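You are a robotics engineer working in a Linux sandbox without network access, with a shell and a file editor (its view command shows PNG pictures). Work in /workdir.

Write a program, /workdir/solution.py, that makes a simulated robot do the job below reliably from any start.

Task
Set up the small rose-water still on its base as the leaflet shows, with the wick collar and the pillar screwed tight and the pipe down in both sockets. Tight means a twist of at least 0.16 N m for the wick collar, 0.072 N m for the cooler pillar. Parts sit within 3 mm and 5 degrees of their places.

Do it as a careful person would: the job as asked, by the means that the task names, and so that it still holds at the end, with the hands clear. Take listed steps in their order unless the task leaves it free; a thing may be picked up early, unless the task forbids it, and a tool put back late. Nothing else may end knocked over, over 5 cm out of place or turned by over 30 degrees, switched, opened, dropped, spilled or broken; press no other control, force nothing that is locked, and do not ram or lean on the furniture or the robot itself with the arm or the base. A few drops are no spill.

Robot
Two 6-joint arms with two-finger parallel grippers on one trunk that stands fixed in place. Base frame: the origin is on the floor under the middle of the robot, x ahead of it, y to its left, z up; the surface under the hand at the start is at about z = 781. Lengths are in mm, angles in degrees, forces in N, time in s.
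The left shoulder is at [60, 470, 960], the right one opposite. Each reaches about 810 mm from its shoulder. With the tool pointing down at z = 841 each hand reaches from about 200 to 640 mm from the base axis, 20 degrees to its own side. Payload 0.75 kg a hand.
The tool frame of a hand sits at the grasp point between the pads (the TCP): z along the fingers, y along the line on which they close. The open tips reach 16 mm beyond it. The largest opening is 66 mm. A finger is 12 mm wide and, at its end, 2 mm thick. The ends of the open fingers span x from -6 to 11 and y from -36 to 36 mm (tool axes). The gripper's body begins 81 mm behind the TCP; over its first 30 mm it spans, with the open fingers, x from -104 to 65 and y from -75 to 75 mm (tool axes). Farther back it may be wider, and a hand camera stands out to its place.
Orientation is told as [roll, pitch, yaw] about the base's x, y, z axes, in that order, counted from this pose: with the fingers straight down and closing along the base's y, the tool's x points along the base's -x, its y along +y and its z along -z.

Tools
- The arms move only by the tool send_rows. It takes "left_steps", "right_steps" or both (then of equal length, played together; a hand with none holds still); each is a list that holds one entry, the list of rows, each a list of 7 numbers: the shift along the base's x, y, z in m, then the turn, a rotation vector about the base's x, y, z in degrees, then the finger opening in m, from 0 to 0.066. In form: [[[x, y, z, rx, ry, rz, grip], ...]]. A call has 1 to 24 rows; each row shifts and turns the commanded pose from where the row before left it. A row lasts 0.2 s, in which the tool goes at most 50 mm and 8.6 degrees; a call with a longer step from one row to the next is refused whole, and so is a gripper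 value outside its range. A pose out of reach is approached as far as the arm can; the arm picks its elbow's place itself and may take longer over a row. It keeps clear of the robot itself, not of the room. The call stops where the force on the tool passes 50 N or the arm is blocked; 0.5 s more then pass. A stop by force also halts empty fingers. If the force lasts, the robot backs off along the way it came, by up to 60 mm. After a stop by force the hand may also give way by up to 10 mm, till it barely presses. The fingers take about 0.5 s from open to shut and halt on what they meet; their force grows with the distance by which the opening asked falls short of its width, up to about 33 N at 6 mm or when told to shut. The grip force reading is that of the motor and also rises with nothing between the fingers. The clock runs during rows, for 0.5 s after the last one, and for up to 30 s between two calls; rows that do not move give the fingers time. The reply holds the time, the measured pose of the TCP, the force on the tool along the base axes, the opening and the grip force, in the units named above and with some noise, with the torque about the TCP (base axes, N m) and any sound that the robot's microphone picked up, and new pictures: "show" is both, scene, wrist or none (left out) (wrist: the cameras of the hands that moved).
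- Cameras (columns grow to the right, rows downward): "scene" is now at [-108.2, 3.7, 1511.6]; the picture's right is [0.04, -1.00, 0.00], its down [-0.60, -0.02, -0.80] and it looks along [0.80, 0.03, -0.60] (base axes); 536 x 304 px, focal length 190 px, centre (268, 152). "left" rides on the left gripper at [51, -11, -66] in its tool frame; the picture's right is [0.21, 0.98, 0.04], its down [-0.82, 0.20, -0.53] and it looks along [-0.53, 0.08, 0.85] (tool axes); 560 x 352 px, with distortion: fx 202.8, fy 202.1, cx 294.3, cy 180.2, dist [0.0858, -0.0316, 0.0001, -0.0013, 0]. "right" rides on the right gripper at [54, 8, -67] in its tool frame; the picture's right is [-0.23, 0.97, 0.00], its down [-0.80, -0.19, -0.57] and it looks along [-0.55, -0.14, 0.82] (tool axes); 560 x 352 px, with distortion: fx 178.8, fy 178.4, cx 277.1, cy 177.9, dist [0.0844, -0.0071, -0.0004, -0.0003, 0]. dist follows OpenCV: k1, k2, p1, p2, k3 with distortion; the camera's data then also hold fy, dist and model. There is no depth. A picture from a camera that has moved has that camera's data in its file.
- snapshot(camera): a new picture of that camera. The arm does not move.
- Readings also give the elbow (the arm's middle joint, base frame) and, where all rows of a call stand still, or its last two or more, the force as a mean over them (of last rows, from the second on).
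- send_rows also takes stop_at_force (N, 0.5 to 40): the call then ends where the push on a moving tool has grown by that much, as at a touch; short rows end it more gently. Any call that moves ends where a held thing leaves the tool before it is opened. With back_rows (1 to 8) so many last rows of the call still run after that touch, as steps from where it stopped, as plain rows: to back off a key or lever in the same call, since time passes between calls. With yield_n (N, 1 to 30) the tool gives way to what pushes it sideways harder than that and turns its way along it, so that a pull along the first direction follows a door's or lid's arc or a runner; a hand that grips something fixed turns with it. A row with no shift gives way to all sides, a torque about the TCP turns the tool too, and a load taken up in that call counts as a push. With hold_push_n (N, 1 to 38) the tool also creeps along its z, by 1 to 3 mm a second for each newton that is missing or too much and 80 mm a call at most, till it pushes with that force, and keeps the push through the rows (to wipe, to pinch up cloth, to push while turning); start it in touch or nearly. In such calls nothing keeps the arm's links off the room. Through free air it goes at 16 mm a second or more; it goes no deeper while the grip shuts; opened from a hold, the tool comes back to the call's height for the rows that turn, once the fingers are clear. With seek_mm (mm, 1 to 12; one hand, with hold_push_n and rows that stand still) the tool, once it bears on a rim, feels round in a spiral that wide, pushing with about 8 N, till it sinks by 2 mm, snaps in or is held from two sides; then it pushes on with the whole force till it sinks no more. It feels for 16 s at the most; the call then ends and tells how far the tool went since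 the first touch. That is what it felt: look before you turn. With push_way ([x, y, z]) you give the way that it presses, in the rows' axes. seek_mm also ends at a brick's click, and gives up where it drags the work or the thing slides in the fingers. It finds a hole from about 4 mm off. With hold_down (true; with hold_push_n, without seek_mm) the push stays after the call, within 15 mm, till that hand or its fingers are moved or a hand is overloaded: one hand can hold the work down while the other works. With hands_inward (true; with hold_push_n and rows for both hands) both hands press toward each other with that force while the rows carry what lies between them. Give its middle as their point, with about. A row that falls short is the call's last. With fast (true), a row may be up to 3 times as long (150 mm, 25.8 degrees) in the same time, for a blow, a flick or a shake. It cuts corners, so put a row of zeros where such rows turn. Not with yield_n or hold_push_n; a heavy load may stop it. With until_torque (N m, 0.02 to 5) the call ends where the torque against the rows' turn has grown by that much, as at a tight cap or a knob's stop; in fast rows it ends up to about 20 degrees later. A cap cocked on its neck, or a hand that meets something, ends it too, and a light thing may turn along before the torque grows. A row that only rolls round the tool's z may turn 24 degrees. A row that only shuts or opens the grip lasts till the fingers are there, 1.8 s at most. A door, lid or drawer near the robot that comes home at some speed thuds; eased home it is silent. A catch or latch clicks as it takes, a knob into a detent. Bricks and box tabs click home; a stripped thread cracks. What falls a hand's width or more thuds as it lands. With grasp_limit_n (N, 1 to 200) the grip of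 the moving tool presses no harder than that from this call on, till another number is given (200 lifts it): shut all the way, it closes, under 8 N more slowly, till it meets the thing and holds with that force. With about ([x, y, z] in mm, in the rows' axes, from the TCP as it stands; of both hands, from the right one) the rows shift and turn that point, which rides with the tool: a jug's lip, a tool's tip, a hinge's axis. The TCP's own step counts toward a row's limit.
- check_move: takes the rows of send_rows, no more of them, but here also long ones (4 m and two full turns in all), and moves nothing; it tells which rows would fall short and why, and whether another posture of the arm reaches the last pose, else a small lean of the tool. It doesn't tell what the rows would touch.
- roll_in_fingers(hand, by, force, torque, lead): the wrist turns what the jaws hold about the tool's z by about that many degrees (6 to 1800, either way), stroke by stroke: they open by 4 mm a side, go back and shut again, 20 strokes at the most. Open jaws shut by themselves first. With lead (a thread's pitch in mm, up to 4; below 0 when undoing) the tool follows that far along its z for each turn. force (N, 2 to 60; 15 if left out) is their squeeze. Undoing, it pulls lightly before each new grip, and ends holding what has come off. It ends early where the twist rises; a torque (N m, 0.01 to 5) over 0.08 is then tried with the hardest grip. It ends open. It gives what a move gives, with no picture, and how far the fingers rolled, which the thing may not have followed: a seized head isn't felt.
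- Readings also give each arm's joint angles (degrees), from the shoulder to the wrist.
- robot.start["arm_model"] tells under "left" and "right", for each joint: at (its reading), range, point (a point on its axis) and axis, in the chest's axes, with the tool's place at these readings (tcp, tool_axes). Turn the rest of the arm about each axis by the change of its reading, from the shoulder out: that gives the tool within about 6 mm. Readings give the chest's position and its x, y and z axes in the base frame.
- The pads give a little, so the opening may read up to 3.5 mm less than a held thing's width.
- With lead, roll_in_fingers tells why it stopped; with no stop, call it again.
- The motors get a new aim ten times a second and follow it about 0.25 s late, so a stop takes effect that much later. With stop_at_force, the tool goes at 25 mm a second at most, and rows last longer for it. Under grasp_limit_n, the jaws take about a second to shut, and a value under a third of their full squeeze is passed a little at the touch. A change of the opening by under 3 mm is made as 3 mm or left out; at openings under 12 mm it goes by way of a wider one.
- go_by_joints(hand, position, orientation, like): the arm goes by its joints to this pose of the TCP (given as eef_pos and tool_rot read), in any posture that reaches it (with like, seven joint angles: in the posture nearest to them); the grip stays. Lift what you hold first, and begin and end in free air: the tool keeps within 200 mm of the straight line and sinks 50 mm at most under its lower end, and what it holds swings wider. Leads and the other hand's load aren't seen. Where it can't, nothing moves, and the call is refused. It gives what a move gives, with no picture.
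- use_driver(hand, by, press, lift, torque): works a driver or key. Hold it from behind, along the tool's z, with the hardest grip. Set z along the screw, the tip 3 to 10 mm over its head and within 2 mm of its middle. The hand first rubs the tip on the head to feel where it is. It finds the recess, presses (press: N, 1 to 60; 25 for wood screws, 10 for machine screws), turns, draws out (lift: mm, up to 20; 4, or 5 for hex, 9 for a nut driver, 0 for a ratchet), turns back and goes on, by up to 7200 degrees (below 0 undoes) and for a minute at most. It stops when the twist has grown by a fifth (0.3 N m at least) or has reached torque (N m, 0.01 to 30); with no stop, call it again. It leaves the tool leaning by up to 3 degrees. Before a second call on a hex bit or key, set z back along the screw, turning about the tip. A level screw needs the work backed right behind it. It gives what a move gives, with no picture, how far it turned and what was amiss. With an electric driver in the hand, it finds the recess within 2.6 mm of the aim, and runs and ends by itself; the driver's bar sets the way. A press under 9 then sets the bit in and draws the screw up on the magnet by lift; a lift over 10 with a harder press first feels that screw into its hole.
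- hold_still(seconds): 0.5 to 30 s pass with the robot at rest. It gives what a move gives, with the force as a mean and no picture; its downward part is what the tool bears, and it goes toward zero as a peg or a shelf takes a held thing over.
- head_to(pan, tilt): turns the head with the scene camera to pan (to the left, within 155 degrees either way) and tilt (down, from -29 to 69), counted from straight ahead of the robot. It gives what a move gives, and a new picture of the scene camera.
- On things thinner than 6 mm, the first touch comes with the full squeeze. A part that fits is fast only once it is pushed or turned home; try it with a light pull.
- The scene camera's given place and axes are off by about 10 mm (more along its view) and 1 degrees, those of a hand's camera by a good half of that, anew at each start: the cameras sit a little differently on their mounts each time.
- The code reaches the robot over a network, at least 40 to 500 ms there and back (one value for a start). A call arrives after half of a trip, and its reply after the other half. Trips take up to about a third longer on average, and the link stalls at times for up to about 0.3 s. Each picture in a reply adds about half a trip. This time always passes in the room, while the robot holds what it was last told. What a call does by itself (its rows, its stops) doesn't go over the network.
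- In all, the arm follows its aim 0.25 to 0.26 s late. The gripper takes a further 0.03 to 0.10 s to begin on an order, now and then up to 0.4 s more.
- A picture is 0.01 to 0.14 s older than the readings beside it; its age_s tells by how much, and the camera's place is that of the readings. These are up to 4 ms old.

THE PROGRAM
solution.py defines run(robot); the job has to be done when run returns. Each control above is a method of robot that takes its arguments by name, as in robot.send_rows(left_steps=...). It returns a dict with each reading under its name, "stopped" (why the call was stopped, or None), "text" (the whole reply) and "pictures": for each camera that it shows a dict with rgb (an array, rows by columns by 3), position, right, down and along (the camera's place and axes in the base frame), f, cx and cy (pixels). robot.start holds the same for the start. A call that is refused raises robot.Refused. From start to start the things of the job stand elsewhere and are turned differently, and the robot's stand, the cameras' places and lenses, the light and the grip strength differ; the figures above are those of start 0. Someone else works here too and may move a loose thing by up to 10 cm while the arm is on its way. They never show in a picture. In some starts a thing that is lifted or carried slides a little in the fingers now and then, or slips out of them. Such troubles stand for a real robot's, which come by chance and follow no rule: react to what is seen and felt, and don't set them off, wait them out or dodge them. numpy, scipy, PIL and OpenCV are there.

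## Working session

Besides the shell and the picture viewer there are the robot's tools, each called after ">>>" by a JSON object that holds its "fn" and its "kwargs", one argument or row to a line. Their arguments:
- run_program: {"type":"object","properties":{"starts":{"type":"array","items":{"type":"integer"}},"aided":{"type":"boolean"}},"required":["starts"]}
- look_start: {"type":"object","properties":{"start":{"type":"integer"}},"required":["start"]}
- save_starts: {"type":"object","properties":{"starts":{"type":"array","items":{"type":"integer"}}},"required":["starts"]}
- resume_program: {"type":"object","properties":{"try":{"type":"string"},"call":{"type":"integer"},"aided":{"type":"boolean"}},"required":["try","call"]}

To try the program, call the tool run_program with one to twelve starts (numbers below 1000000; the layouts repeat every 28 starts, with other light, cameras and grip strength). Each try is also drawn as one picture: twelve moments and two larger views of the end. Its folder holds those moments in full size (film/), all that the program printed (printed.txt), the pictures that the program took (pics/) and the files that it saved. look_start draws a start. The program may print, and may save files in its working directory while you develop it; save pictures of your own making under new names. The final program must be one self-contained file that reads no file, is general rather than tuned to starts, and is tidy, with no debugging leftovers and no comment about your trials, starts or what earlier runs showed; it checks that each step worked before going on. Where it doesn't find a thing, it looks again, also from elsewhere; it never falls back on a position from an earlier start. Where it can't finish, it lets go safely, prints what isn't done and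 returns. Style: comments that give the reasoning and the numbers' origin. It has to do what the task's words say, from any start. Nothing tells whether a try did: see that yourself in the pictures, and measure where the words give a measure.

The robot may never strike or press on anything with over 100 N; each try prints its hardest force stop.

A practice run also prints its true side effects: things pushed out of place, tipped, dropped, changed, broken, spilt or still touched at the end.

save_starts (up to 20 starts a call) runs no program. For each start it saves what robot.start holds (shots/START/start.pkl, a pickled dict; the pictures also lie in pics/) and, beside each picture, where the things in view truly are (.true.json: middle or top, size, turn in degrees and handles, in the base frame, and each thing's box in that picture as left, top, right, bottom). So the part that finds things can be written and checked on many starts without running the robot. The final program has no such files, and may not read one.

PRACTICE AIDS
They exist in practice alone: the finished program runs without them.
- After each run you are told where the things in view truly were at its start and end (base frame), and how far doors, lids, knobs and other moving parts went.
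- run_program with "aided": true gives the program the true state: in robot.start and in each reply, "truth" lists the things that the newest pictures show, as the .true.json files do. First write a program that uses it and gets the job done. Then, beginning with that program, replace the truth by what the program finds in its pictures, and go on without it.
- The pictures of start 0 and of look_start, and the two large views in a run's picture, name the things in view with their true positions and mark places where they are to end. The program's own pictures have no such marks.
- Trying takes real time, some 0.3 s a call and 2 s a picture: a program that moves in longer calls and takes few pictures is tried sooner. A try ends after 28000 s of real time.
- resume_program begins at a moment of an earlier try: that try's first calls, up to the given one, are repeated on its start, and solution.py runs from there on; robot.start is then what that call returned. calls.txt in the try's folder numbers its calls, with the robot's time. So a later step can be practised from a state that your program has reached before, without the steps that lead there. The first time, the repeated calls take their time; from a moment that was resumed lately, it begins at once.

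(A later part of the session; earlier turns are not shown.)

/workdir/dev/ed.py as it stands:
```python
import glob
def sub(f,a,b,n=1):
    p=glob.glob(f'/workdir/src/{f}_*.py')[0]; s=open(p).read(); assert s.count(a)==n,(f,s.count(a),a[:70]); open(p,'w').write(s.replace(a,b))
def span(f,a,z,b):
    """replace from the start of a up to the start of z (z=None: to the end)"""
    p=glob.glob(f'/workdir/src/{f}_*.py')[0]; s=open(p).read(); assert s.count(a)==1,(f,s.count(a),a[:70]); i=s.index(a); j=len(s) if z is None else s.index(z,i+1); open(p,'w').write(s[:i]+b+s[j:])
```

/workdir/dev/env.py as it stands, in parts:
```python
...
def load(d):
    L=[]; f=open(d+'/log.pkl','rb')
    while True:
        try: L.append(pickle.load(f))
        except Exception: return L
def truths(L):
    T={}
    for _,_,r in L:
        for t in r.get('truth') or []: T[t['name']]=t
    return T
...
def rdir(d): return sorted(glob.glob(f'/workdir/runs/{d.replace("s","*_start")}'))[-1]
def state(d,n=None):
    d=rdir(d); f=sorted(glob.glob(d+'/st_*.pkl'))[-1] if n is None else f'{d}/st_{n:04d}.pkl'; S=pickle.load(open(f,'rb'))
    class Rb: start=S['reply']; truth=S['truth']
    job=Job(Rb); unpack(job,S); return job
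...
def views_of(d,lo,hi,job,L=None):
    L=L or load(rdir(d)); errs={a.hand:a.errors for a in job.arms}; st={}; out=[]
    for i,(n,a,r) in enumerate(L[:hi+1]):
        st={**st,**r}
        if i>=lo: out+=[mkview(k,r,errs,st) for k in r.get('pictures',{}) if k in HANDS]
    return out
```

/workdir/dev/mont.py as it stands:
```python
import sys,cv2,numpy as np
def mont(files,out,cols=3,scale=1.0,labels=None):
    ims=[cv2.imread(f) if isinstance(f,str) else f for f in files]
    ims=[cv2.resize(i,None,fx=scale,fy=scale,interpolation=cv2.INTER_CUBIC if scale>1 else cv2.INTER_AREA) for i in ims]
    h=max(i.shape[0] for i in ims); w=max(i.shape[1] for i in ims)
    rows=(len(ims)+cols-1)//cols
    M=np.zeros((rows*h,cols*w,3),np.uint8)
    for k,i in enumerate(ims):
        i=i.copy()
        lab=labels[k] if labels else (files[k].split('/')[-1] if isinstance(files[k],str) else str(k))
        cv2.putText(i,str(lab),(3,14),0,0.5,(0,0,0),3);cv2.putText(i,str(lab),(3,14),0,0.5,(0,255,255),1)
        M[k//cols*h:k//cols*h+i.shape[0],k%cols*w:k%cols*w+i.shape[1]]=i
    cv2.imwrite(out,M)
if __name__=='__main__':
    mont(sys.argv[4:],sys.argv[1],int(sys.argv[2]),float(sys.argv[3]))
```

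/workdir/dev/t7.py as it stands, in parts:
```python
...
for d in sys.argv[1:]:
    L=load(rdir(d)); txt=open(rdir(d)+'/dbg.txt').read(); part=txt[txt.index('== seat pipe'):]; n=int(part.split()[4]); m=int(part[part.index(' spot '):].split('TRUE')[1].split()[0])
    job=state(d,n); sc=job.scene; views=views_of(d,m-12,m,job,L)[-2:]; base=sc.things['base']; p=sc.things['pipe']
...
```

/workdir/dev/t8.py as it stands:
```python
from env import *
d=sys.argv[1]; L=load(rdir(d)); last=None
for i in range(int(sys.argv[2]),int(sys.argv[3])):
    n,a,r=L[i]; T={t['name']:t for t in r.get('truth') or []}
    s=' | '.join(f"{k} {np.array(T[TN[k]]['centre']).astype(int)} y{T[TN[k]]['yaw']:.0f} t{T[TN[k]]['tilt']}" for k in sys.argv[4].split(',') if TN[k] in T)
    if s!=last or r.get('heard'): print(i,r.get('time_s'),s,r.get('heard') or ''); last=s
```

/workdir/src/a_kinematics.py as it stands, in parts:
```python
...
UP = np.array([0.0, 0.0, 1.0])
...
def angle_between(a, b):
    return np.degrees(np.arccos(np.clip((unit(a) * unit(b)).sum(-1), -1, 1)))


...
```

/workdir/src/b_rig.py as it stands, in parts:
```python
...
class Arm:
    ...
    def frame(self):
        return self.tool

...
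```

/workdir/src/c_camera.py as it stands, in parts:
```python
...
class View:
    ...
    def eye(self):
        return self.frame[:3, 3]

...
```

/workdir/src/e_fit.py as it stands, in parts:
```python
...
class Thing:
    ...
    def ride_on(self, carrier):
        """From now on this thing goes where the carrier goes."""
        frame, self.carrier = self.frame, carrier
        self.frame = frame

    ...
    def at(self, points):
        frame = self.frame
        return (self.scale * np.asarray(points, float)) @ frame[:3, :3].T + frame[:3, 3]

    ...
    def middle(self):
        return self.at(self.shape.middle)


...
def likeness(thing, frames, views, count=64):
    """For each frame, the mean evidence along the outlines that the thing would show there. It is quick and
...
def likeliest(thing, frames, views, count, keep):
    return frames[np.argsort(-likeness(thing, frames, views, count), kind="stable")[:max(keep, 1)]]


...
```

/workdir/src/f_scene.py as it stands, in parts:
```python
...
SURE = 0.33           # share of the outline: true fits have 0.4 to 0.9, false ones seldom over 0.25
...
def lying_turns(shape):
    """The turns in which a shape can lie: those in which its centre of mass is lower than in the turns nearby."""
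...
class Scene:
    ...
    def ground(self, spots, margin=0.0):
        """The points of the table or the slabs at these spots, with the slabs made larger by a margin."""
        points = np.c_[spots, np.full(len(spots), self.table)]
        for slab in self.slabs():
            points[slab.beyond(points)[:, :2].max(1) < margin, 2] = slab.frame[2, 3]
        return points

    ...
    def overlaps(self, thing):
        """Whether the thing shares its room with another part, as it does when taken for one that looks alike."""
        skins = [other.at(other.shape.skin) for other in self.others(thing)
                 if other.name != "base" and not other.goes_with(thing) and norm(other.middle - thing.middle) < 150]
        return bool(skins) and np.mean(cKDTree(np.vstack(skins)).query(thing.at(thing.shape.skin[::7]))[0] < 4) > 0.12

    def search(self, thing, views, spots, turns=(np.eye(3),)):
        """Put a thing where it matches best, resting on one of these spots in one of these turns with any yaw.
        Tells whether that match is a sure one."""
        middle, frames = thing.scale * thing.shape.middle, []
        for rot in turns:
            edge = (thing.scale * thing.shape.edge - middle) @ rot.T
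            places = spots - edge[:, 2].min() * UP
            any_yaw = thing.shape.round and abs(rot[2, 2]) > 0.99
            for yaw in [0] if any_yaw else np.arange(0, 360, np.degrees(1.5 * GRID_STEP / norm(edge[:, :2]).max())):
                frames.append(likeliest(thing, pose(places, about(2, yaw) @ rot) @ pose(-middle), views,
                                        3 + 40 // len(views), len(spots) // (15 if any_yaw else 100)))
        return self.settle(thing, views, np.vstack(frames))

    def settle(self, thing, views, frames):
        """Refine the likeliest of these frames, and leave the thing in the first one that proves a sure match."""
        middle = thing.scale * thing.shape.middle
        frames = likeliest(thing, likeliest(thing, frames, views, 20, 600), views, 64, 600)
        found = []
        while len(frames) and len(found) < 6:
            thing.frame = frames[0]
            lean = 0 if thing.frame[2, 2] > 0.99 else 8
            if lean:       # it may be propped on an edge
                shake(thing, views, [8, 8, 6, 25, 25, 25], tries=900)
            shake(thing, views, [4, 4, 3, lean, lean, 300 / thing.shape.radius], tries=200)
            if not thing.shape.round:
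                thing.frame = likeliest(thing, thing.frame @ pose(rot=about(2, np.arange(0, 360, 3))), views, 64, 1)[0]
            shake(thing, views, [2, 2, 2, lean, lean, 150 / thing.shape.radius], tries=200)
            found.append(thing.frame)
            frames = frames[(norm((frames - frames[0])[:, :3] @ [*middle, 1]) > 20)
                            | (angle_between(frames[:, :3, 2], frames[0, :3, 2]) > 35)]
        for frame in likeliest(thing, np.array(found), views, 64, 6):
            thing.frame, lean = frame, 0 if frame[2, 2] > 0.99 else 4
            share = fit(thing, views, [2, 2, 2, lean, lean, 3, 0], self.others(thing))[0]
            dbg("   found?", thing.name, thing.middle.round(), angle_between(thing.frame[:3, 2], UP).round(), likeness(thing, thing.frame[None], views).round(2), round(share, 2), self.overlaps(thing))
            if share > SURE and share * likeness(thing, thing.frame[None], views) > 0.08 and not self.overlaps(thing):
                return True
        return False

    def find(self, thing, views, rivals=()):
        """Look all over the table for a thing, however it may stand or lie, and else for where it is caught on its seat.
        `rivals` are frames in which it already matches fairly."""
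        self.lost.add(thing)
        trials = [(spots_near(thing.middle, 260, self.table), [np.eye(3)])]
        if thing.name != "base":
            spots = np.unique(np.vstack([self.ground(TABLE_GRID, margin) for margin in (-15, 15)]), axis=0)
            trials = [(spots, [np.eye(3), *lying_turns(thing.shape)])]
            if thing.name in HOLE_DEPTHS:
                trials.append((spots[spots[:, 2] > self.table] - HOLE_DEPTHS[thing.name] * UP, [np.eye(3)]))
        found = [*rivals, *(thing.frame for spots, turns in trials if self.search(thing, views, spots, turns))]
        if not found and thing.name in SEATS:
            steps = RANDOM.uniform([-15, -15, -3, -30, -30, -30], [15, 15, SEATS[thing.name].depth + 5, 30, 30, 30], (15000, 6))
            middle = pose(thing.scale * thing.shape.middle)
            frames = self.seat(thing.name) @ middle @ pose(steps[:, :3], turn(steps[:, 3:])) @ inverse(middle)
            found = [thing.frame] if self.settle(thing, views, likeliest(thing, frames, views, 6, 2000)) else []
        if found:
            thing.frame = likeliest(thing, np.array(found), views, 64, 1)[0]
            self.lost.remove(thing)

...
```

```bash
cd /workdir/dev; cat > /tmp/e.py <<'E'
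from ed import *
sub('f','''    def search(self, thing, views, spots, turns=(np.eye(3),)):''','''    def sunk(self, thing):
        """Whether the thing would have to reach down into the table or a slab. Only upright parts fit into holes."""
        points = thing.at(thing.shape.skin)
        return thing.frame[2, 2] < 0.9 and (self.ground(points[:, :2], -8) - points)[:, 2].max() > 8

    def search(self, thing, views, spots, turns=(np.eye(3),)):''')
sub('f','''            if share > SURE and share * likeness(thing, thing.frame[None], views) > 0.08 and not self.overlaps(thing):
                return True''','''            sure = share > SURE and share * likeness(thing, thing.frame[None], views) > 0.08
            if sure and not self.overlaps(thing) and not self.sunk(thing):
                return True''')
sub('f','''            trials = [(spots, [np.eye(3), *lying_turns(thing.shape)])]''','''            trials = [(spots, [np.eye(3)]), (spots, lying_turns(thing.shape))]''')
sub('f','''            thing.frame = likeliest(thing, np.array(found), views, 64, 1)[0]
            self.lost.remove(thing)''','''            # A plain underside matches more easily than a top with faint details, and most things stay upright.
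            found = np.array(found)
            thing.frame = found[np.argmax(likeness(thing, found, views) * np.where(found[:, 2, 2] > 0.99, 1.35, 1))]
            self.lost.remove(thing)''')
E
cp /tmp/e.py e_.py; python3 e_.py
cat > fr.py <<'E'
from env import *
import re
LOG=[]
def dbg(*a): LOG.append(' '.join(map(str,a)))
import env; env.dbg=dbg
cases=[]
for d in sorted(glob.glob('/workdir/runs/03[4-9]_*')+glob.glob('/workdir/runs/0[4-9]*')):
    if not os.path.exists(d+'/dbg.txt'): continue
    lines=open(d+'/dbg.txt').read().split('\n'); cur=None; seen=set()
    for l in lines:
        if l.startswith('== '):
            n=int(l.split('call ')[1].split()[0])
            if cur and cur[1]:
                for nm in cur[1]-seen: cases.append((d.split('/')[-1].replace('_start','s'),cur[0],n,nm))
                seen|=cur[1]
            cur=(n,set()) if l.startswith('== recover') else None
        elif 'found?' in l and cur: cur[1].add(l.split()[1])
k,m=int(sys.argv[1]),int(sys.argv[2])
if len(sys.argv)>3: cases=[c for c in cases if c[0] in sys.argv[3:]]
for d,lo,hi,name in cases[k::m]:
    if name=='base': continue
    try:
        job=state(d,hi); sc=job.scene; L=load(rdir(d))
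        V=views_of(d,lo+1,hi,job,L); V=[v for v in V if v.eye[2]>sc.table+150]
        T=truths(L[:hi+1]); t=[T[k] for k in T if k.split()[-1]==name and 'wicker' not in k][0]
        th=sc.things[name]; th.ride_on(None); LOG.clear(); t0=time.time()
        sc.find(th,V)
        print(d,lo,name,'TRUE',{k:v for k,v in t.items() if k in('middle','tilt','top','tilt_deg')},'->','LOST' if th in sc.lost else (th.middle.round(),angle_between(th.frame[:3,2],UP).round()),round(time.time()-t0),flush=True)
        if os.environ.get('V'): print('\n'.join(LOG))
    except Exception as e: print(d,lo,name,'ERR',repr(e)[:80],flush=True)
E
grep -n "tilt" tr.py | head -5; (timeout 560 python3 fr.py 0 2 > /tmp/o1.txt 2>&1 & timeout 560 python3 fr.py 1 2 > /tmp/o2.txt 2>&1; wait); sort /tmp/o1.txt /tmp/o2.txt | cut -c1-170
```

```text
5:    if t['tilt']>20: Rz=Rz@about(0,t['tilt'])
12:        return f"{n} dist-seat {norm(np.subtract(t['centre'],b['centre']))-s*(26.3+12.75-17.5):.1f} yaw {wrap(t['yaw']-b['yaw']):.0f} tilt {t['tilt']:.0f}/{b['tilt']:.0f}"
16:    return f"{n} {d.round(1)} yaw {wrap(t['yaw']-b['yaw']):.0f} tilt {t['tilt']:.0f} base {b['centre'][0]:.0f},{b['centre'][1]:.0f},{b['yaw']:.0f}"
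034s1 17 burner TRUE {'tilt': 0} -> (array([377., 214., 825.]), np.float64(0.0)) 17
034s1 752 head TRUE {'tilt': 120} -> LOST 29
034s1 752 pot TRUE {'tilt': 55} -> (array([491.,  28., 907.]), np.float64(55.0)) 38
034s13 25 burner TRUE {'tilt': 0} -> (array([370., 370., 832.]), np.float64(0.0)) 17
034s18 27 burner TRUE {'tilt': 0} -> (array([503., 208., 792.]), np.float64(0.0)) 14
034s18 726 drum TRUE {'tilt': 0} -> (array([ 508., -306.,  826.]), np.float64(0.0)) 60
034s18 726 drum TRUE {'tilt': 0} -> (array([ 508., -306.,  826.]), np.float64(0.0)) 60
034s18 726 pipe TRUE {'tilt': 0} -> (array([ 618., -358.,  819.]), np.float64(0.0)) 60
034s3 132 bottle TRUE {'tilt': 0} -> (array([ 338., -181.,  810.]), np.float64(103.0)) 8
039s13 1061 drum TRUE {'tilt': 90} -> (array([394., 104., 834.]), np.float64(90.0)) 72
039s13 390 pot TRUE {'tilt': 0} -> (array([571., 481., 858.]), np.float64(0.0)) 32
039s18 1036 pipe TRUE {'tilt': 90} -> (array([ 633., -185.,  791.]), np.float64(89.0)) 63
039s20 174 collar TRUE {'tilt': 88} -> (array([550., 115., 808.]), np.float64(133.0)) 10
040s14 1009 drum TRUE {'tilt': 86} -> (array([775., 738., 816.]), np.float64(22.0)) 68
040s14 124 burner TRUE {'tilt': 180} -> (array([506., 119., 825.]), np.float64(178.0)) 17
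040s14 215 collar TRUE {'tilt': 0} -> (array([336.,   8., 800.]), np.float64(0.0)) 8
040s17 17 ring TRUE {'tilt': 0} -> (array([ 482., -358.,  847.]), np.float64(0.0)) 17
040s20 1375 drum TRUE {'tilt': 90} -> (array([806., 690., 809.]), np.float64(26.0)) 70
041s12 17 burner TRUE {'tilt': 0} -> (array([598., 260., 823.]), np.float64(0.0)) 18
041s14 400 pot TRUE {'tilt': 0} -> (array([532., 488., 852.]), np.float64(0.0)) 29
041s15 345 basket TRUE {'tilt': 0} -> (array([439., 253., 821.]), np.float64(0.0)) 20
041s16 1172 pipe TRUE {'tilt': 75} -> (array([476.,  14., 810.]), np.float64(78.0)) 57
041s16 1172 pipe TRUE {'tilt': 75} -> (array([476.,  14., 810.]), np.float64(78.0)) 68
041s16 1222 basket TRUE {'tilt': 0} -> LOST 19
041s17 82 bottle TRUE {'tilt': 0} -> (array([555., 351., 849.]), np.float64(0.0)) 9
042s1 838 drum TRUE {'tilt': 0} -> (array([ 533., -313.,  837.]), np.float64(0.0)) 63
042s2 458 pot TRUE {'tilt': 0} -> (array([ 641., -182.,  844.]), np.float64(0.0)) 28
042s23 349 pot TRUE {'tilt': 0} -> (array([559., 259., 845.]), np.float64(0.0)) 23
042s23 718 basket TRUE {'tilt': 23} -> (array([ 737., -478.,  809.]), np.float64(120.0)) 10
```

```bash
cd /workdir/dev; grep -n "sunk" ../src/f_scene.py; (V=1 timeout 300 python3 fr.py 0 1 042s26 042s22 > /tmp/o1.txt 2>&1 & V=1 timeout 400 python3 fr.py 0 1 040s14 040s20 > /tmp/o2.txt 2>&1; wait); cat /tmp/o1.txt /tmp/o2.txt | cut -c1-150; python3 t8.py 040s14 990 1060 drum | tail -3;  python3 t8.py 040s20 1360 1420 drum | tail -3
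```

```text
152:    def sunk(self, thing):
192:            if sure and not self.overlaps(thing) and not self.sunk(thing):
042s22 119 burner TRUE {'tilt': 0} -> (array([561.,  24., 814.]), np.float64(0.0)) 13
   found? burner [561.  24. 814.] 0.0 [0.33] 0.61 False
   found? burner [508. 194. 817.] 171.0 [0.27] 0.52 True
   found? burner [516. 194. 816.] 139.0 [0.28] 0.52 True
   found? burner [514. 193. 821.] 124.0 [0.27] 0.47 True
   found? burner [ 584. -134.  809.] 136.0 [0.26] 0.35 False
   found? burner [510. 188. 821.] 124.0 [0.24] 0.46 True
   found? burner [ 798. -250.  802.] 141.0 [0.2] 0.35 False
042s26 77 burner TRUE {'tilt': 0} -> (array([542., 297., 823.]), np.float64(0.0)) 14
   found? burner [542. 297. 823.] 0.0 [0.34] 0.57 False
   found? burner [542. 296. 811.] 179.0 [0.39] 0.69 False
   found? burner [ 353. -228.  798.] 164.0 [0.26] 0.36 True
   found? burner [605. 237. 812.] 171.0 [0.25] 0.44 True
   found? burner [ 359. -226.  796.] 153.0 [0.24] 0.38 True
   found? burner [ 353. -228.  798.] 164.0 [0.25] 0.36 True
   found? burner [ 359. -222.  795.] 149.0 [0.23] 0.36 True
040s14 124 burner TRUE {'tilt': 180} -> (array([506., 119., 825.]), np.float64(178.0)) 12
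   found? burner [475. 334. 831.] 0.0 [0.21] 0.36 True
   found? burner [751. 488. 802.] 0.0 [0.16] 0.29 False
   found? burner [744.  -5. 807.] 0.0 [0.15] 0.28 False
   found? burner [755. -81. 804.] 0.0 [0.14] 0.27 False
   found? burner [ 765. -190.  804.] 0.0 [0.13] 0.28 False
   found? burner [ 776. -328.  808.] 0.0 [0.13] 0.26 False
   found? burner [506. 119. 825.] 178.0 [0.43] 0.7 False
040s14 215 collar TRUE {'tilt': 0} -> (array([336.,   8., 800.]), np.float64(0.0)) 5
   found? collar [336.   8. 800.] 0.0 [0.44] 0.7 False
   found? collar [337.   4. 790.] 138.0 [0.37] 0.55 False
040s14 1009 drum TRUE {'tilt': 86} -> (array([775., 738., 816.]), np.float64(22.0)) 52
   found? drum [787. 703. 829.] 0.0 [0.08] 0.27 False
   found? drum [728. 515. 829.] 0.0 [0.08] 0.18 False
   found? drum [744. 547. 828.] 0.0 [0.08] 0.19 False
   found? drum [723. 549. 828.] 0.0 [0.07] 0.2 False
   found? drum [664. 484. 833.] 0.0 [0.08] 0.12 False
   found? drum [ 774. -179.  824.] 0.0 [0.06] 0.21 False
   found? drum [ 800. -332.  818.] 35.0 [0.16] 0.4 False
   found? drum [775. 688. 818.] 28.0 [0.15] 0.47 False
   found? drum [ 805. -264.  812.] 89.0 [0.14] 0.3 False
   found? drum [ 807. -262.  812.] 92.0 [0.14] 0.3 False
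   found? drum [ 813. -338.  812.] 82.0 [0.14] 0.29 False
   found? drum [775. 738. 816.] 22.0 [0.13] 0.63 False
   found? drum [532. -19. 835.] 0.0 [0.09] 0.27 True
   found? drum [536.  -4. 836.] 0.0 [0.09] 0.29 True
   found? drum [470. 140. 832.] 0.0 [0.08] 0.25 True
   found? drum [491. 166. 838.] 0.0 [0.08] 0.38 True
   found? drum [473. 150. 838.] 0.0 [0.08] 0.37 True
   found? drum [476. 178. 839.] 0.0 [0.08] 0.26 True
040s20 1375 drum TRUE {'tilt': 90} -> (array([806., 690., 809.]), np.float64(26.0)) 54
   found? drum [798. 696. 825.] 0.0 [0.09] 0.33 False
   found? drum [803. 650. 820.] 0.0 [0.08] 0.28 False
   found? drum [821. 674. 823.] 0.0 [0.09] 0.31 False
   found? drum [807. 424. 822.] 0.0 [0.09] 0.22 False
   found? drum [786. 404. 820.] 0.0 [0.09] 0.21 False
   found? drum [782. 440. 822.] 0.0 [0.07] 0.2 False
   found? drum [806. 690. 809.] 26.0 [0.17] 0.51 False
   found? drum [582. -44. 826.] 0.0 [0.1] 0.3 True
   found? drum [581. -44. 826.] 0.0 [0.1] 0.3 True
   found? drum [514. 131. 835.] 0.0 [0.1] 0.36 True
   found? drum [513. 131. 835.] 0.0 [0.1] 0.36 True
   found? drum [520. 144. 835.] 0.0 [0.09] 0.37 True
   found? drum [503. 131. 833.] 0.0 [0.06] 0.38 True
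996 1467.2 drum [538  -3 964] y-84 t33 
997 1468.1 drum [537  -2 964] y-84 t34 
998 1469.3 drum [524  -1 940] y-77 t86 
1373 1895.5 drum [267 -63 528] y-101 t121 
1374 None drum [235 -86 293] y-94 t139 
1375 1901.5 drum [ 773 -124   36] y-117 t90 thud, thud, thud, thud
```

```bash
cd /workdir; python3 dev/summ.py 042 22 16 1 2 10 | cut -c1-420 | grep -E "^042|FAIL|FINAL" | cut -c1-700
```

```text
042_start1 end@1012 1468.6 
  [seat drum@826] inhand drum 0.21 950 [ 9.4 -0.2 1.1 -1.6 3.2 -1.7]; inhand drum 0.24 1019 [-24.7 -10. 15.1 6.9 -22.9 -5.2]; FAIL drum the drum has slipped out of the fingers 838; 
  [end@1012] FINAL pipe [-0.7 -2.9 -1. ] yaw 0 tilt 2;
042_start2 end@1599 2427.7 
  [seat pot@446] FAIL stall; FAIL pot the pot has slipped out of the fingers 458; 
  [tighten pillar@703] FAIL pillar a move would leave the right arm's reach 725; strokes 20:0.02 40:-0.09 sq22 n2; 
042_start10 end@1162 1828.5 
  [seat ring@318] check ring 0.03 875 [ 0.6 -0.4 -0.2 -0. 0. -0. ]; FAIL ring the ring is not where it was 322; 
  [seat pipe@940] verify pipe 0.24 1198 [ 1.6 -0.5 0.7]; check base 0.32 752 [ 0.9 1.5 -0.2 -0.1 0.1 -1.5]; verify pipe 0.4 2019 [ 2.3 10. 7.4]; verify pipe 0.38 2555 [4.5 6.7 6.4]; FAIL pipe the pipe does not sit right 1030; 12 descents; 
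  [end@1162] FINAL basket [-1.9 2.4 0.4] yaw -58 tilt 0; FINAL head [-1.9 2.4 0.2] yaw 124 tilt 0; FINAL drum [-2.8 -0.2 -0.2] yaw -4 tilt 2;
042_start16 end@1249 1943.9 
  [seat pot@359] FAIL stall; FAIL stall; FAIL pot stopped in row 5 (left hand): the arm was blocked; the commanded pose is now the measured one 406; 
  [tighten pillar@590] FAIL pillar the pillar has not come down tight 824; strokes 594:-0.03 612:0.08 630:0.12 sq122 n35; 
042_start22 end@1026 1635.3 
  [seat collar@108] FAIL collar the burner has slipped out of the fingers 119; 
```

```bash
cd /workdir; awk '/^== seat pillar/{p=1} /^== seat bottle/{p=0} p' runs/042_start16/dbg.txt | grep -v "review\|above\|check" | awk '/stroke/{s=$0; getline; print s, $0; next} {print}' | sed 's/  */ /g; s/ base .*//' | cut -c1-120
```

```text
== seat pillar call 542 t 905.9
pillar 14.5 [('left', 17, 75)]
 approach [ 0. 0.1 0.3 -0.2 0.4 0.4] [2.1, -2.4, 2.3]
 grip 15.6 16.8 32.8
 inhand pillar 0.85 241 [-0.4 -0.1 0.8 -0.3 -0.6 0.1]
 vantage [-27. 1. 8.] 0.0 0.0
 inhand pillar 0.78 237 [ 0.8 -0.2 -2.3 0.1 1.1 -0.1]
 inhand pillar 0.77 237 [ 0.4 0.3 -0.7 0.1 0.2 0.1]
 whole 0.64 444
 near pillar [ 0.79 214.81] [ 0. 0.1 -0. -0. -0. 0. ]
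 near
 spot [162, 264] 75.0 turn [ 0. -0.3 -0. ] shift [-0.2 0. -0.6] off [ -1.1 -0.2 27.1 -0.4 0.2 -29.9]
 TRUE 568 pillar [-1.4 -0.3 25.1] yaw 142 tilt 0
 TRUE 573 pillar [-0.4 -0.3 12.1] yaw 143 tilt 0
 down [0.5 9.6] [2.3, -5.1, 2.2]
 down [0.6 7.7] [3.4, -4.6, 2.2]
 down [0.3 7.5] [0.2, 0.3, 2.8]
 down [0.9 4.2] [0.1, -0.9, 3.1]
 down [1.5 1.4] [-12.3, 13.6, 5.9]
 down [0.4 1.4] [-7.3, 3.9, 4.6]
 down [0.6 1.3] [-14.5, 12.2, 7.2]
 down [0.5 1.3] [-11.3, 10.4, 8.8]
 down [1. 1.3] [-4.7, -0.7, 6.8]
 down [0.6 1.2] [-5.7, 3.2, 9.3]
 verify pillar 0.76 499 [0.2 6. 0.4]
 TRUE 590 pillar [ 0.6 -1.3 4.1] yaw 142 tilt 0
== tighten pillar call 590 t 999.8
 strokes 21.7 right 50.0 116.0 90.0 approach [ 1.6 0.7 0.7 -0.8 0.1 1.2] [-11.2, -5.1, -0.3]
 grip 16.4 16.8 19.2
 stroke 18 0.163 0.073 22.0 0 [-0. 0.2 0. ] TRUE 614 pillar [ 0.6 -0.3 3.1] yaw 124 tilt 0
 stroke 36 0.068 0.016 22.0 1 [-0. 0.2 0. ] TRUE 615 pillar [ 0.6 -0.3 3.1] yaw 105 tilt 0
 stroke 54 0.128 0.069 22.0 2 [-0. 0.2 0. ] TRUE 616 pillar [ 0.6 -0.3 3.1] yaw 86 tilt 0
 stroke 72 0.173 0.145 22.0 3 [-0. 0.2 0. ] TRUE 617 pillar [-0.4 -0.3 3.1] yaw 68 tilt 0
 stroke 90 0.234 0.169 22.0 4 [-0. 0.2 0. ] TRUE 618 pillar [-0.4 -0.3 3.1] yaw 50 tilt 0
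 grip 16.4 16.8 19.7
 stroke 108 0.168 0.042 22.0 0 [-1.9 -0.5 0. ] TRUE 625 pillar [ 0.6 -0.9 3.1] yaw 31 tilt 0
 stroke 126 0.068 0.008 22.0 1 [-1.9 -0.5 0. ] TRUE 626 pillar [ 0.6 -0.9 3.1] yaw 12 tilt 0
 stroke 144 0.145 0.052 22.0 2 [-1.9 -0.5 0. ] TRUE 627 pillar [-0.4 0.7 3.1] yaw -6 tilt 0
 stroke 162 0.14 0.04 22.0 3 [-1.9 -0.5 0. ] TRUE 628 pillar [ 0.6 -0.3 3.1] yaw -24 tilt 0
 stroke 180 0.249 0.099 22.0 4 [-1.9 -0.5 0. ] TRUE 629 pillar [ 0.6 -0.3 3.1] yaw -42 tilt 0
 grip 16.1 16.8 24.9
 stroke 198 0.122 -0.041 26.0 0 [-1.7 0.3 0. ] TRUE 636 pillar [0.6 0.7 3.1] yaw -61 tilt 0
 grip 16.1 16.8 33.4
 stroke 216 0.08 0.012 30.0 1 [-2.4 0.2 0. ] TRUE 644 pillar [ 0.6 -0.9 3.1] yaw -80 tilt 0
 grip 16.1 16.8 33.4
 stroke 234 0.072 -0.056 34.0 2 [-4. -0.5 0. ] TRUE 651 pillar [-0.4 0.7 3.1] yaw -99 tilt 0
 grip 16.1 16.8 33.0
 stroke 252 0.143 0.003 38.0 3 [-3. 0.2 0. ] TRUE 660 pillar [ 0.6 -1.3 3.1] yaw -115 tilt 0
 grip 16.1 16.8 32.3
 stroke 270 0.236 0.086 42.0 4 [-0. 2.6 0. ] TRUE 667 pillar [-0.4 0.3 3.1] yaw -132 tilt 0
 grip 16.1 16.8 33.0
 stroke 288 0.155 0.013 46.0 0 [0.5 3. 0. ] TRUE 676 pillar [ 0.6 -0.3 3.1] yaw -152 tilt 0
 grip 16.1 16.8 32.7
 stroke 306 0.08 0.011 50.0 1 [-1.1 2.9 0. ] TRUE 685 pillar [ 0.6 -0.3 3.1] yaw -170 tilt 0
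 grip 16.1 16.8 33.3
 stroke 324 0.112 0.012 54.0 2 [-0.9 2.6 0. ] TRUE 694 pillar [ 0.6 -0.3 3.1] yaw 171 tilt 0
 grip 16.1 16.8 33.2
 stroke 342 0.172 0.03 58.0 3 [-0.7 2.9 0. ] TRUE 703 pillar [ 0.6 -0.3 3.1] yaw 153 tilt 0
 grip 16.1 16.8 33.0
 stroke 360 0.141 -0.009 62.0 4 [-0.8 2.9 0. ] TRUE 709 pillar [ 0.6 -0.3 3.1] yaw 135 tilt 0
 grip 16.1 16.8 33.0
 stroke 378 0.18 0.025 66.0 0 [-0.5 3.3 0. ] TRUE 716 pillar [ 0.6 -0.3 2.1] yaw 117 tilt 0
 grip 16.1 16.8 33.2
 stroke 396 0.058 -0.01 70.0 1 [-0.4 3.2 0. ] TRUE 722 pillar [ 0.6 -0.3 2.1] yaw 99 tilt 0
 grip 16.1 16.8 32.8
 stroke 414 0.159 0.047 74.0 2 [-0.7 3.1 0. ] TRUE 730 pillar [ 0.6 -0.3 2.1] yaw 80 tilt 0
 grip 16.1 16.8 33.2
 stroke 432 0.132 -0.012 78.0 3 [-0.8 2.9 0. ] TRUE 739 pillar [ 0.6 -0.3 2.1] yaw 62 tilt 0
 grip 16.1 16.8 32.9
 stroke 450 0.179 0.039 82.0 4 [-0.2 2.9 0. ] TRUE 746 pillar [ 0.6 -1.3 2.1] yaw 44 tilt 0
 grip 16.1 16.8 32.6
 stroke 468 0.137 -0.022 86.0 0 [-0.6 3.2 0. ] TRUE 753 pillar [ 0.6 -1.3 2.1] yaw 26 tilt 0
 grip 16.1 16.8 32.6
 stroke 486 0.028 -0.041 90.0 1 [-0.5 3.1 0. ] TRUE 759 pillar [ 0.6 -0.3 2.1] yaw 8 tilt 0
 grip 16.1 16.8 32.7
 stroke 504 0.131 0.011 94.0 2 [-0.4 2.9 0. ] TRUE 766 pillar [-0.4 0.3 2.1] yaw -10 tilt 0
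 grip 16.1 16.8 32.9
 stroke 522 0.161 0.019 98.0 3 [-0. 3.3 0. ] TRUE 772 pillar [-0.4 -0.7 2.1] yaw -28 tilt 0
 grip 16.1 16.8 33.4
 stroke 540 0.244 0.084 102.0 4 [1.8 4.4 0. ] TRUE 779 pillar [ 0.6 -0.6 2.1] yaw -46 tilt 0
 grip 16.1 16.8 33.1
 stroke 558 0.12 -0.035 106.0 0 [3.3 5. 0. ] TRUE 786 pillar [ 0.6 -0.6 2.1] yaw -63 tilt 0
 grip 16.1 16.8 32.3
 stroke 576 0.094 0.026 110.0 1 [3.2 5. 0. ] TRUE 794 pillar [0.6 0.4 2.1] yaw -82 tilt 0
 grip 16.1 16.8 33.9
 stroke 594 0.101 -0.027 114.0 2 [2.5 5. 0. ] TRUE 803 pillar [0.6 0.4 2.1] yaw -100 tilt 0
 grip 16.1 16.8 33.1
 stroke 612 0.226 0.083 118.0 3 [2. 5. 0.] TRUE 810 pillar [ 0.6 -0.6 2.1] yaw -119 tilt 0
 grip 16.1 16.8 33.1
 stroke 630 0.283 0.123 122.0 4 [2.4 4.9 0. ] TRUE 819 pillar [ 0.6 -0.6 2.1] yaw -137 tilt 0
 verify pillar 0.84 1022 [0.5 3.2 0.4]
 TRUE 824 pillar [ 0.6 -0.6 2.1] yaw -137 tilt 0
FAIL pillar the pillar has not come down tight 824
== recover pillar call 824 t 1280.2
== tighten pillar call 871 t 1359.4
 strokes 20.7 right 45.0 117.0 80.0 approach [ 1.1 0.3 1.4 -1.1 0.3 1.5] [-20.3, -10.3, -2.3]
 grip 16.4 16.8 19.3
 stroke 650 0.062 0.091 22.0 0 [-0.1 0.1 -0. ] TRUE 892 pillar [-0.4 0.3 2.1] yaw -157 tilt 0
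 stroke 670 0.036 -0.001 22.0 1 [-0.1 0.1 0. ] TRUE 893 pillar [-0.4 0.3 2.1] yaw -177 tilt 0
 stroke 690 0.119 0.118 22.0 2 [-0.1 0.1 0. ] TRUE 894 pillar [-0.4 -0.7 2.1] yaw 163 tilt 0
 stroke 710 0.198 0.079 22.0 3 [-0.1 0.1 0. ] TRUE 895 pillar [ 0.6 -0.6 2.1] yaw 142 tilt 0
 grip 16.4 16.8 19.4
 stroke 730 0.181 0.164 22.0 0 [-0.5 0.3 0. ] TRUE 902 pillar [-0.4 0.3 2.1] yaw 122 tilt 0
 grip 16.4 16.8 18.3
 stroke 750 0.023 -0.014 22.0 1 [-1.2 1.2 0. ] TRUE 911 pillar [-0.4 0.3 1.1] yaw 101 tilt 0
 grip 16.4 16.8 19.2
 stroke 770 0.12 0.06 22.0 2 [-2.2 -0.1 0. ] TRUE 920 pillar [-0.4 0.3 1.1] yaw 80 tilt 0
 grip 16.4 16.8 19.5
 stroke 790 0.188 0.029 22.0 3 [-1.7 0.1 0. ] TRUE 929 pillar [-0.4 -0.7 1.1] yaw 60 tilt 0
 grip 16.1 16.8 19.1
 stroke 810 0.154 0.137 22.0 0 [-1.4 -0.4 0. ] TRUE 938 pillar [-0.4 0.3 1.1] yaw 39 tilt 0
 grip 16.1 16.8 19.4
 stroke 830 0.015 -0.021 22.0 1 [-1.3 0.7 0. ] TRUE 946 pillar [-0.4 0.3 1.1] yaw 18 tilt 0
 grip 16.1 16.8 19.9
 stroke 850 0.074 -0.045 22.0 2 [-2.3 -0.1 0. ] TRUE 954 pillar [0.6 0.4 1.1] yaw -3 tilt 0
 grip 16.1 16.8 19.3
 stroke 870 0.196 0.009 22.0 3 [-1.5 0.5 0. ] TRUE 960 pillar [0.6 0.4 1.1] yaw -22 tilt 0
 grip 16.4 16.8 19.2
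 stroke 890 0.142 0.125 22.0 0 [-1.8 0.6 0. ] TRUE 967 pillar [ 0.6 -0.6 1.1] yaw -42 tilt 0
 grip 16.1 16.8 25.0
 stroke 910 -0.007 -0.037 26.0 1 [-0.6 1.4 0. ] TRUE 976 pillar [-0.4 0.3 1.1] yaw -63 tilt 0
 grip 16.1 16.8 33.0
 stroke 930 0.091 -0.005 30.0 2 [-1.8 0.5 0. ] TRUE 984 pillar [-0.4 0.3 1.1] yaw -83 tilt 0
 grip 16.1 16.8 32.6
 stroke 950 0.168 -0.024 34.0 3 [-1.7 0.9 0. ] TRUE 993 pillar [-0.4 -0.7 1.1] yaw -104 tilt 0
 grip 15.9 16.8 33.0
 stroke 970 0.116 0.099 38.0 0 [-1.3 1. 0. ] TRUE 1002 pillar [-0.4 0.3 1.1] yaw -124 tilt 0
 grip 16.1 16.8 32.8
 stroke 990 0.023 0.0 42.0 1 [-2.5 1.2 0. ] TRUE 1010 pillar [-0.4 0.3 1.1] yaw -145 tilt 0
 stroke 1010 0.106 0.015 42.0 2 [-2.5 1.2 0. ] TRUE 1011 pillar [0.6 0.4 1.1] yaw -166 tilt 0
 stroke 1030 0.168 -0.019 42.0 3 [-2.5 1.2 0. ] TRUE 1012 pillar [0.6 0.4 1.1] yaw 174 tilt 0
 grip 16.1 16.8 33.1
 stroke 1050 0.122 0.106 42.0 0 [-1.6 1.1 0. ] TRUE 1018 pillar [0.6 0.4 1.1] yaw 154 tilt 0
 verify pillar 0.81 1030 [0.3 1.3 0.2]
 TRUE 1024 pillar [0.6 0.4 1.1] yaw 153 tilt 0
```

```bash
cd /workdir; cat src/b_rig.py
```

```text
# ======================================================================================
# Driving the arms
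# ======================================================================================

FULL_OPENING = 66.0
PAD = np.array([2.5, 0.0, 16.0])      # the middle of the fingertips, in the tool frame


class Failure(Exception):
    """A step did not work out."""


class Arm:
    def __init__(self, rig, hand):
        self.rig, self.hand = rig, hand
        self.errors = np.zeros(len(ERROR_SPREAD))
        self.load, self.load_width = None, 0.0    # the thing in the fingers, and their gap on it
        self.view = None               # the last picture of the hand's camera
        self.adrift = True             # whether `aim` is only a guess, as it is at first and after a stop
        self.update()
        self.aim = self.q              # the joint angles that the motors are told
        self.wanted = self.q           # where the joints are meant to be
        self.drag = np.full(6, 0.5)    # for the three big joints: 0 after a move down in angle, 1 after one up
        self.trim = np.zeros((2, 6))   # what the last moves have shown beyond lag(), for either way
        self.opening = FULL_OPENING

    def reading(self, name):
        return self.rig.reply[f"{self.hand}_{name}"]

    def update(self):
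        self.q = read_joints(self.hand, self.rig.reply)
        self.tool = true_tool(self.hand, self.errors, self.q)

    @property
    def frame(self):
        return self.tool

    @property
    def hold(self):
        """The tool's pose in the frame of its load."""
        return inverse(self.load.frame) @ self.tool

    @property
    def pinch(self):
        """The point of its load that the pads have."""
        return self.hold[:3] @ [*PAD - 8 * UP, 1] / self.load.scale

    def goes_with(self, other):
        return self is other

    @property
    def gap(self):
        return self.reading("finger_gap")

    @property
    def still_holds(self):
        return self.gap > 0.5 * self.load_width - 0.8

    @property
    def other(self):
        return next(arm for arm in self.rig.arms.values() if arm is not self)

    def joints_for(self, tool):
        return joints_for(self.hand, self.errors, tool)

    def lag(self, q):
        """Degrees by which the big joints stop beyond their aim, as measured. The shoulder's friction grows
        with the arm's lever: it is 3 degrees (30 mm) when a stretched arm rises."""
        lever = norm((forward(self.hand, q)[1] - shoulder(self.hand))[:2])
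        falling, rising = self.trim + [[0.09, 0.0056 * lever, 0.55, 0, 0, 0], [-0.09, 0.0025 * (lever - 350), 0.15, 0, 0, 0]]
        return falling + self.drag * (rising - falling)

    def anchor(self, q):
        """Rows are relative; this absolute move tells where the commanded pose is."""
        goal = forward(self.hand, q)[2]
        angles = Rotation.from_matrix(goal[:3, :3] @ TOOL_DOWN).as_euler("xyz", degrees=True)
        self.rig.call("go_by_joints", hand=self.hand, position=goal[:3, 3].tolist(), orientation=angles.tolist(),
                      like=np.insert(q, 2, 0).tolist())
        self.aim, self.wanted, self.adrift = q, self.q, False
        self.trim *= 0

    def aims(self, path):
        """Motor aims that lead the joints along a path."""
        # A tiny move is not worth turning the shoulder's friction round.
        rate = [12, 5 * (np.abs(path[:, 1] - self.wanted[1]).max() > 0.25 or self.drag[1] < 1), 5, 0, 0, 0]
        aims = []
        for q in path:
            self.drag = np.clip(self.drag + (q - self.wanted) * rate, 0, 1)
            self.wanted = q
            aims.append(q - self.lag(q))
        return aims

    def follow(self, path, focus, **options):
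        """Whatever the point `focus` of the tool ends off its path goes into the trim for the next move."""
        self.rig.play({self: self.aims(path)}, **options)
        if focus is not None:
            shift = ((forward(self.hand, self.q)[2] - forward(self.hand, self.wanted)[2]) @ pose(focus))[:3, 3]
            jac = jacobian(self.hand, self.wanted, pose(focus))[:3]
            miss = np.linalg.solve(jac.T @ jac + 0.5 * np.eye(6), jac.T @ shift)
            self.trim = np.clip(self.trim + np.minimum([2 - 2 * self.drag, 2 * self.drag], 1) * miss, -1.5, 1.5)
            self.wanted = self.wanted + miss

    def trace(self, tools, focus=None, **options):
        """Lead the tool through these poses, as nearly as the joints' ranges allow."""
        path = np.unwrap(np.vstack([self.wanted, self.joints_for(tools)]), period=360, axis=0)[1:].clip(*JOINT_RANGE)
        if norm(difference(true_tool(self.hand, self.errors, path), tools)).max() > 20:
            raise Failure(f"a move would leave the {self.hand} arm's reach")
        self.follow(path, focus, **options)

    def glide(self, goal, step=10, focus=PAD / 2):
        """Go straight to a pose, `step` mm to a row."""
        start = true_tool(self.hand, self.errors, self.wanted)
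        way = difference(goal, start)
        share = np.linspace(0, 1, int(max(norm(way[:3]) / step, norm(way[3:]) / 4)) + 2)[1:, None]
        self.trace(pose(start[:3, 3] + share * way[:3], turn(share * way[3:]) @ start[:3, :3]), focus)

    def sweep(self, stations, speed=1.0):
        """Joint angles, one set to a row, straight from station to station, with a soft start and stop."""
        stations = np.vstack([self.wanted, stations])
        fine = np.vstack([np.linspace(a, b, 30) for a, b in zip(stations, stations[1:])])
        steps = difference(*(forward(self.hand, part)[2] for part in (fine[1:], fine[:-1])))
        rows = np.cumsum(np.r_[0, np.maximum(norm(steps[:, :3]) / 40, norm(steps[:, 3:]) / 7.5) / speed + 1e-6])
        count = int(rows[-1]) + 3
        pace = np.minimum(np.minimum(np.arange(count), np.arange(count)[::-1]) + 1, 3)
        return np.array([np.interp(np.cumsum(pace) / pace.sum() * rows[-1], rows, joint) for joint in fine.T]).T

    def grip(self, opening, **options):
        self.opening = float(np.clip(opening, 0, FULL_OPENING))
        self.rig.play({self: [self.aim]}, rest=1, **options)


class Rig:
    def __init__(self, robot):
        self.robot, self.reply = robot, robot.start
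        self.arms = {hand: Arm(self, hand) for hand in HANDS}

    def call(self, control, **arguments):
        try:
            self.reply = {**self.reply, "pictures": {}, "heard": "", **getattr(self.robot, control)(**arguments)}
        except self.robot.Refused as refusal:
            raise Failure(f"{control} was refused: {refusal}") from refusal
        for arm in self.arms.values():
            arm.update()
        return self.reply

    def views(self):
        views = [View(name, self.reply) for name in self.reply["pictures"]]
        for view in views:
            if view.name in HANDS:
                view.tool, view.frame = view.placed(self.arms[view.name].errors)
                self.arms[view.name].view = view
        return views

    def snapshot(self, camera):
        self.call("snapshot", camera=camera)
        return self.views()[0]

    def play(self, paths, rest=0, show=None, **options):
        """Send lists of joint aims as rows; a shorter list waits at its end."""
        length = max(len(path) for path in paths.values()) + rest
        rows = {}
        for arm, path in paths.items():
            frames = forward(arm.hand, np.vstack([arm.aim, *path] + [path[-1]] * (length - len(path))))[2]
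            rows[arm], arm.aim = difference(frames[1:], frames[:-1]), path[-1]
        # A row may span 50 mm and 8.6 degrees; longer ones are cut up.
        cuts = 1 + np.max([np.maximum(norm(r[:, :3]) / 49, norm(r[:, 3:]) / 8.5) for r in rows.values()], 0).astype(int)
        for arm, steps in rows.items():
            steps = np.repeat(steps / cuts[:, None], cuts, 0)
            rows[arm] = np.c_[steps[:, :3] / 1000, steps[:, 3:], np.full(len(steps), arm.opening / 1000)].tolist()
        for first in range(0, cuts.sum(), 24):
            pictures = {"show": show} if show and first + 24 >= cuts.sum() else {}
            self.call("send_rows", **{arm.hand + "_steps": [rows[arm][first:first + 24]] for arm in rows},
                      **pictures, **options)
            if trouble := self.trouble():
                for arm in paths:
                    arm.aim, arm.wanted, arm.adrift = arm.q, arm.q, True
                raise Failure(trouble)

    def trouble(self):
        for arm in self.arms.values():
            if arm.load and not arm.still_holds:
                return f"the {arm.load.name} has slipped out of the fingers"
        if "out of reach" in self.reply["text"]:
            return "a pose was out of reach"
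        if "thud" in str(self.reply["heard"]):
            return "something was heard to fall"
        return self.reply["stopped"]
```

```bash
cd /workdir/dev; cat > tw5.py <<'E'
import glob,re,sys,numpy as np,pickle
out=[]
for d in sorted(glob.glob('/workdir/runs/03[4-9]_*')+glob.glob('/workdir/runs/0[4-9]*')):
    try: lines=open(d+'/dbg.txt').read().split('\n')
    except: continue
    cur=None
    for i,l in enumerate(lines):
        if l.startswith('== '):
            cur=None
            if l.startswith('== tighten'): cur=[]; out.append((d.split('/')[-1].replace('_start','s'),l.split()[2],cur))
        elif l.startswith('   stroke ') and cur is not None and 'TRUE' in lines[i+1]:
            w=l.split(); y=float(re.search(r'yaw (-?\d+)',lines[i+1]).group(1))
            try: cur.append((float(w[1]),float(w[2]),float(w[3]),float(w[4]),int(w[5]),y))
            except Exception: pass
pickle.dump(out,open('/tmp/tw5.pkl','wb'))
for name in ('pillar','collar'):
  print(name)
  for d,n,c in out:
    if n!=name or len(c)<3 or (len(sys.argv)>1 and d<sys.argv[1]): continue
    c=np.array(c); step=np.diff(c[:,0]); dy=-((np.diff(c[:,5])+180)%360-180)
    st=np.nonzero(dy>0.5*step)[0]; k=st[-1]+2 if len(st) else 0
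    free=c[:k,2]
    print(f"{d:7s} {c[0,0]:5.0f} stall@{c[k-1,0]:5.0f} end {c[-1,0]:5.0f} sq{c[-1,3]:3.0f} free sd {free.std():.3f} max {free.max():.2f} | after:",' '.join(f'{x*100:.0f}' for x in c[k:,2]),'| dy',' '.join(f'{x:.0f}' for x in dy[k-1:][:8]))
E
python3 tw5.py 039
```

```text
pillar
039s13     20 stall@ 1280 end  1360 sq 30 free sd 0.027 max 0.06 | after: 11 19 17 25 | dy 1 -0 -0 -0
039s18     20 stall@ 1700 end  1760 sq 38 free sd 0.046 max 0.28 | after: 13 19 20 | dy -0 -1 -0
040s14     20 stall@ 1460 end  1620 sq 38 free sd 0.047 max 0.08 | after: 4 11 13 15 5 12 16 20 | dy -0 -0 -0 -0 -0 -0 -0 1
040s17     20 stall@ 1540 end  1580 sq 42 free sd 0.072 max 0.54 | after: 57 52 | dy -0 -1
040s2      20 stall@ 1760 end  1800 sq 34 free sd 0.045 max 0.18 | after: 36 26 | dy -0 -0
040s20     17 stall@ 1633 end  1700 sq 30 free sd 0.033 max 0.10 | after: 12 30 28 19 | dy -0 -0 1 -0
040s24     19 stall@ 1523 end  1560 sq 42 free sd 0.048 max 0.26 | after: 29 32 | dy -0 -0
040s3      20 stall@ 1240 end  1280 sq 26 free sd 0.040 max 0.25 | after: 30 23 | dy -0 -1
040s5      18 stall@ 1638 end  1854 sq 42 free sd 0.045 max 0.11 | after: -5 8 24 29 -1 -2 11 20 25 -3 -10 18 | dy 1 1 -1 1 -0 -0 -0 -0
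041s11     18 stall@ 1566 end  1638 sq222 free sd 0.031 max 0.09 | after: 13 19 20 23 | dy 6 -0 -0 -0
041s12     18 stall@ 1260 end  1295 sq 26 free sd 0.044 max 0.25 | after: 33 17 | dy -0 -0
041s14     18 stall@ 1418 end  1505 sq110 free sd 0.032 max 0.08 | after: 6 0 12 16 9 | dy 4 -0 1 -0 -0
041s15     20 stall@ 1760 end  1860 sq 30 free sd 0.032 max 0.08 | after: 9 4 20 20 8 | dy 1 -0 -0 -0 -0
041s16     20 stall@ 1600 end  1660 sq 30 free sd 0.034 max 0.21 | after: 9 23 35 | dy -0 -0 -0
041s17     20 stall@ 1540 end  1600 sq198 free sd 0.037 max 0.08 | after: 48 47 45 | dy 1 -0 -0
041s20     20 stall@ 1620 end  1660 sq 22 free sd 0.032 max 0.14 | after: 21 16 | dy -0 -0
041s21     20 stall@ 1620 end  1660 sq178 free sd 0.047 max 0.26 | after: 19 18 | dy -0 -1
041s5      18 stall@ 1584 end  2052 sq 58 free sd 0.031 max 0.07 | after: -1 -2 -0 -0 6 -0 -13 5 1 5 6 -14 -3 -0 9 6 4 -6 15 6 13 8 17 -9 -3 14 | dy 1 1 -0 -0 -0 -0 -0 -1
041s6      18 stall@ 1393 end  1430 sq 26 free sd 0.035 max 0.18 | after: 18 21 | dy 1 -0
042s1      18 stall@ 1558 end  1595 sq 66 free sd 0.040 max 0.22 | after: 25 19 | dy -0 -0
042s10     20 stall@ 1400 end  1480 sq 34 free sd 0.032 max 0.07 | after: 12 28 11 16 | dy -0 -0 -0 -0
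042s16     18 stall@  630 end   630 sq122 free sd 0.052 max 0.17 | after:  | dy 
042s16    650 stall@ 1050 end  1050 sq 42 free sd 0.064 max 0.16 | after:  | dy 
042s19     20 stall@ 1220 end  1260 sq 98 free sd 0.067 max 0.46 | after: 37 40 | dy -0 -0
042s2      60 stall@ 1720 end  1760 sq186 free sd 0.049 max 0.29 | after: 36 29 | dy 1 -0
042s22     20 stall@ 1560 end  1600 sq 26 free sd 0.033 max 0.17 | after: 24 29 | dy -0 -0
042s23     20 stall@  500 end   500 sq 22 free sd 0.030 max 0.07 | after:  | dy 
042s25     18 stall@ 1260 end  1312 sq226 free sd 0.032 max 0.08 | after: 28 31 20 | dy 9 -0 -0
042s8      18 stall@ 1668 end  1778 sq 30 free sd 0.029 max 0.12 | after: 12 25 14 -3 5 14 | dy -0 -0 -0 -0 -0 -0
collar
039s13    240 stall@  980 end  1060 sq 30 free sd 0.049 max 0.17 | after: 38 17 29 59 | dy 4 -0 -0 -0
039s18    199 stall@ 1058 end  1135 sq 38 free sd 0.059 max 0.22 | after: 17 54 25 58 | dy 3 -0 1 -1
039s2     210 stall@ 1090 end  1150 sq 26 free sd 0.045 max 0.17 | after: 46 76 40 | dy 9 -0 -0
040s14    209 stall@ 1125 end  1164 sq 30 free sd 0.048 max 0.24 | after: 34 44 | dy 10 -1
040s16    219 stall@ 1307 end  1365 sq 38 free sd 0.041 max 0.13 | after: 47 70 42 | dy 9 -0 -0
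040s17    229 stall@ 1198 end  1236 sq 34 free sd 0.079 max 0.51 | after: 82 64 | dy -0 1
040s2     230 stall@ 1110 end  1150 sq 38 free sd 0.099 max 0.58 | after: 64 74 | dy -0 -0
040s20    229 stall@  897 end   935 sq 26 free sd 0.114 max 0.65 | after: 34 58 | dy -0 -0
040s24    209 stall@ 1216 end  1292 sq 34 free sd 0.072 max 0.42 | after: 14 48 12 44 | dy -0 -0 -0 -0
040s3     220 stall@ 1020 end  1040 sq 34 free sd 0.072 max 0.34 | after: 68 | dy 2
numpy/_core/_methods.py:222: RuntimeWarning: Degrees of freedom <= 0 for slice
  ret = _var(a, axis=axis, dtype=dtype, out=out, ddof=ddof,
numpy/_core/_methods.py:180: RuntimeWarning: invalid value encountered in divide
  arrmean = um.true_divide(arrmean, div, out=arrmean,
numpy/_core/_methods.py:214: RuntimeWarning: invalid value encountered in scalar divide
  ret = ret.dtype.type(ret / rcount)
Traceback (most recent call last):
  File "/workdir/dev/tw5.py", line 23, in <module>
    print(f"{d:7s} {c[0,0]:5.0f} stall@{c[k-1,0]:5.0f} end {c[-1,0]:5.0f} sq{c[-1,3]:3.0f} free sd {free.std():.3f} max {free.max():.2f} | after:",' '.join(f'{x*100:.0f}' for x in c[k:,2]),'| dy',' '.join(f'{x:.0f}' for x in dy[k-1:][:8]))
                                                                                                                         ~~~~~~~~^^
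ValueError: zero-size array to reduction operation maximum which has no identity
```

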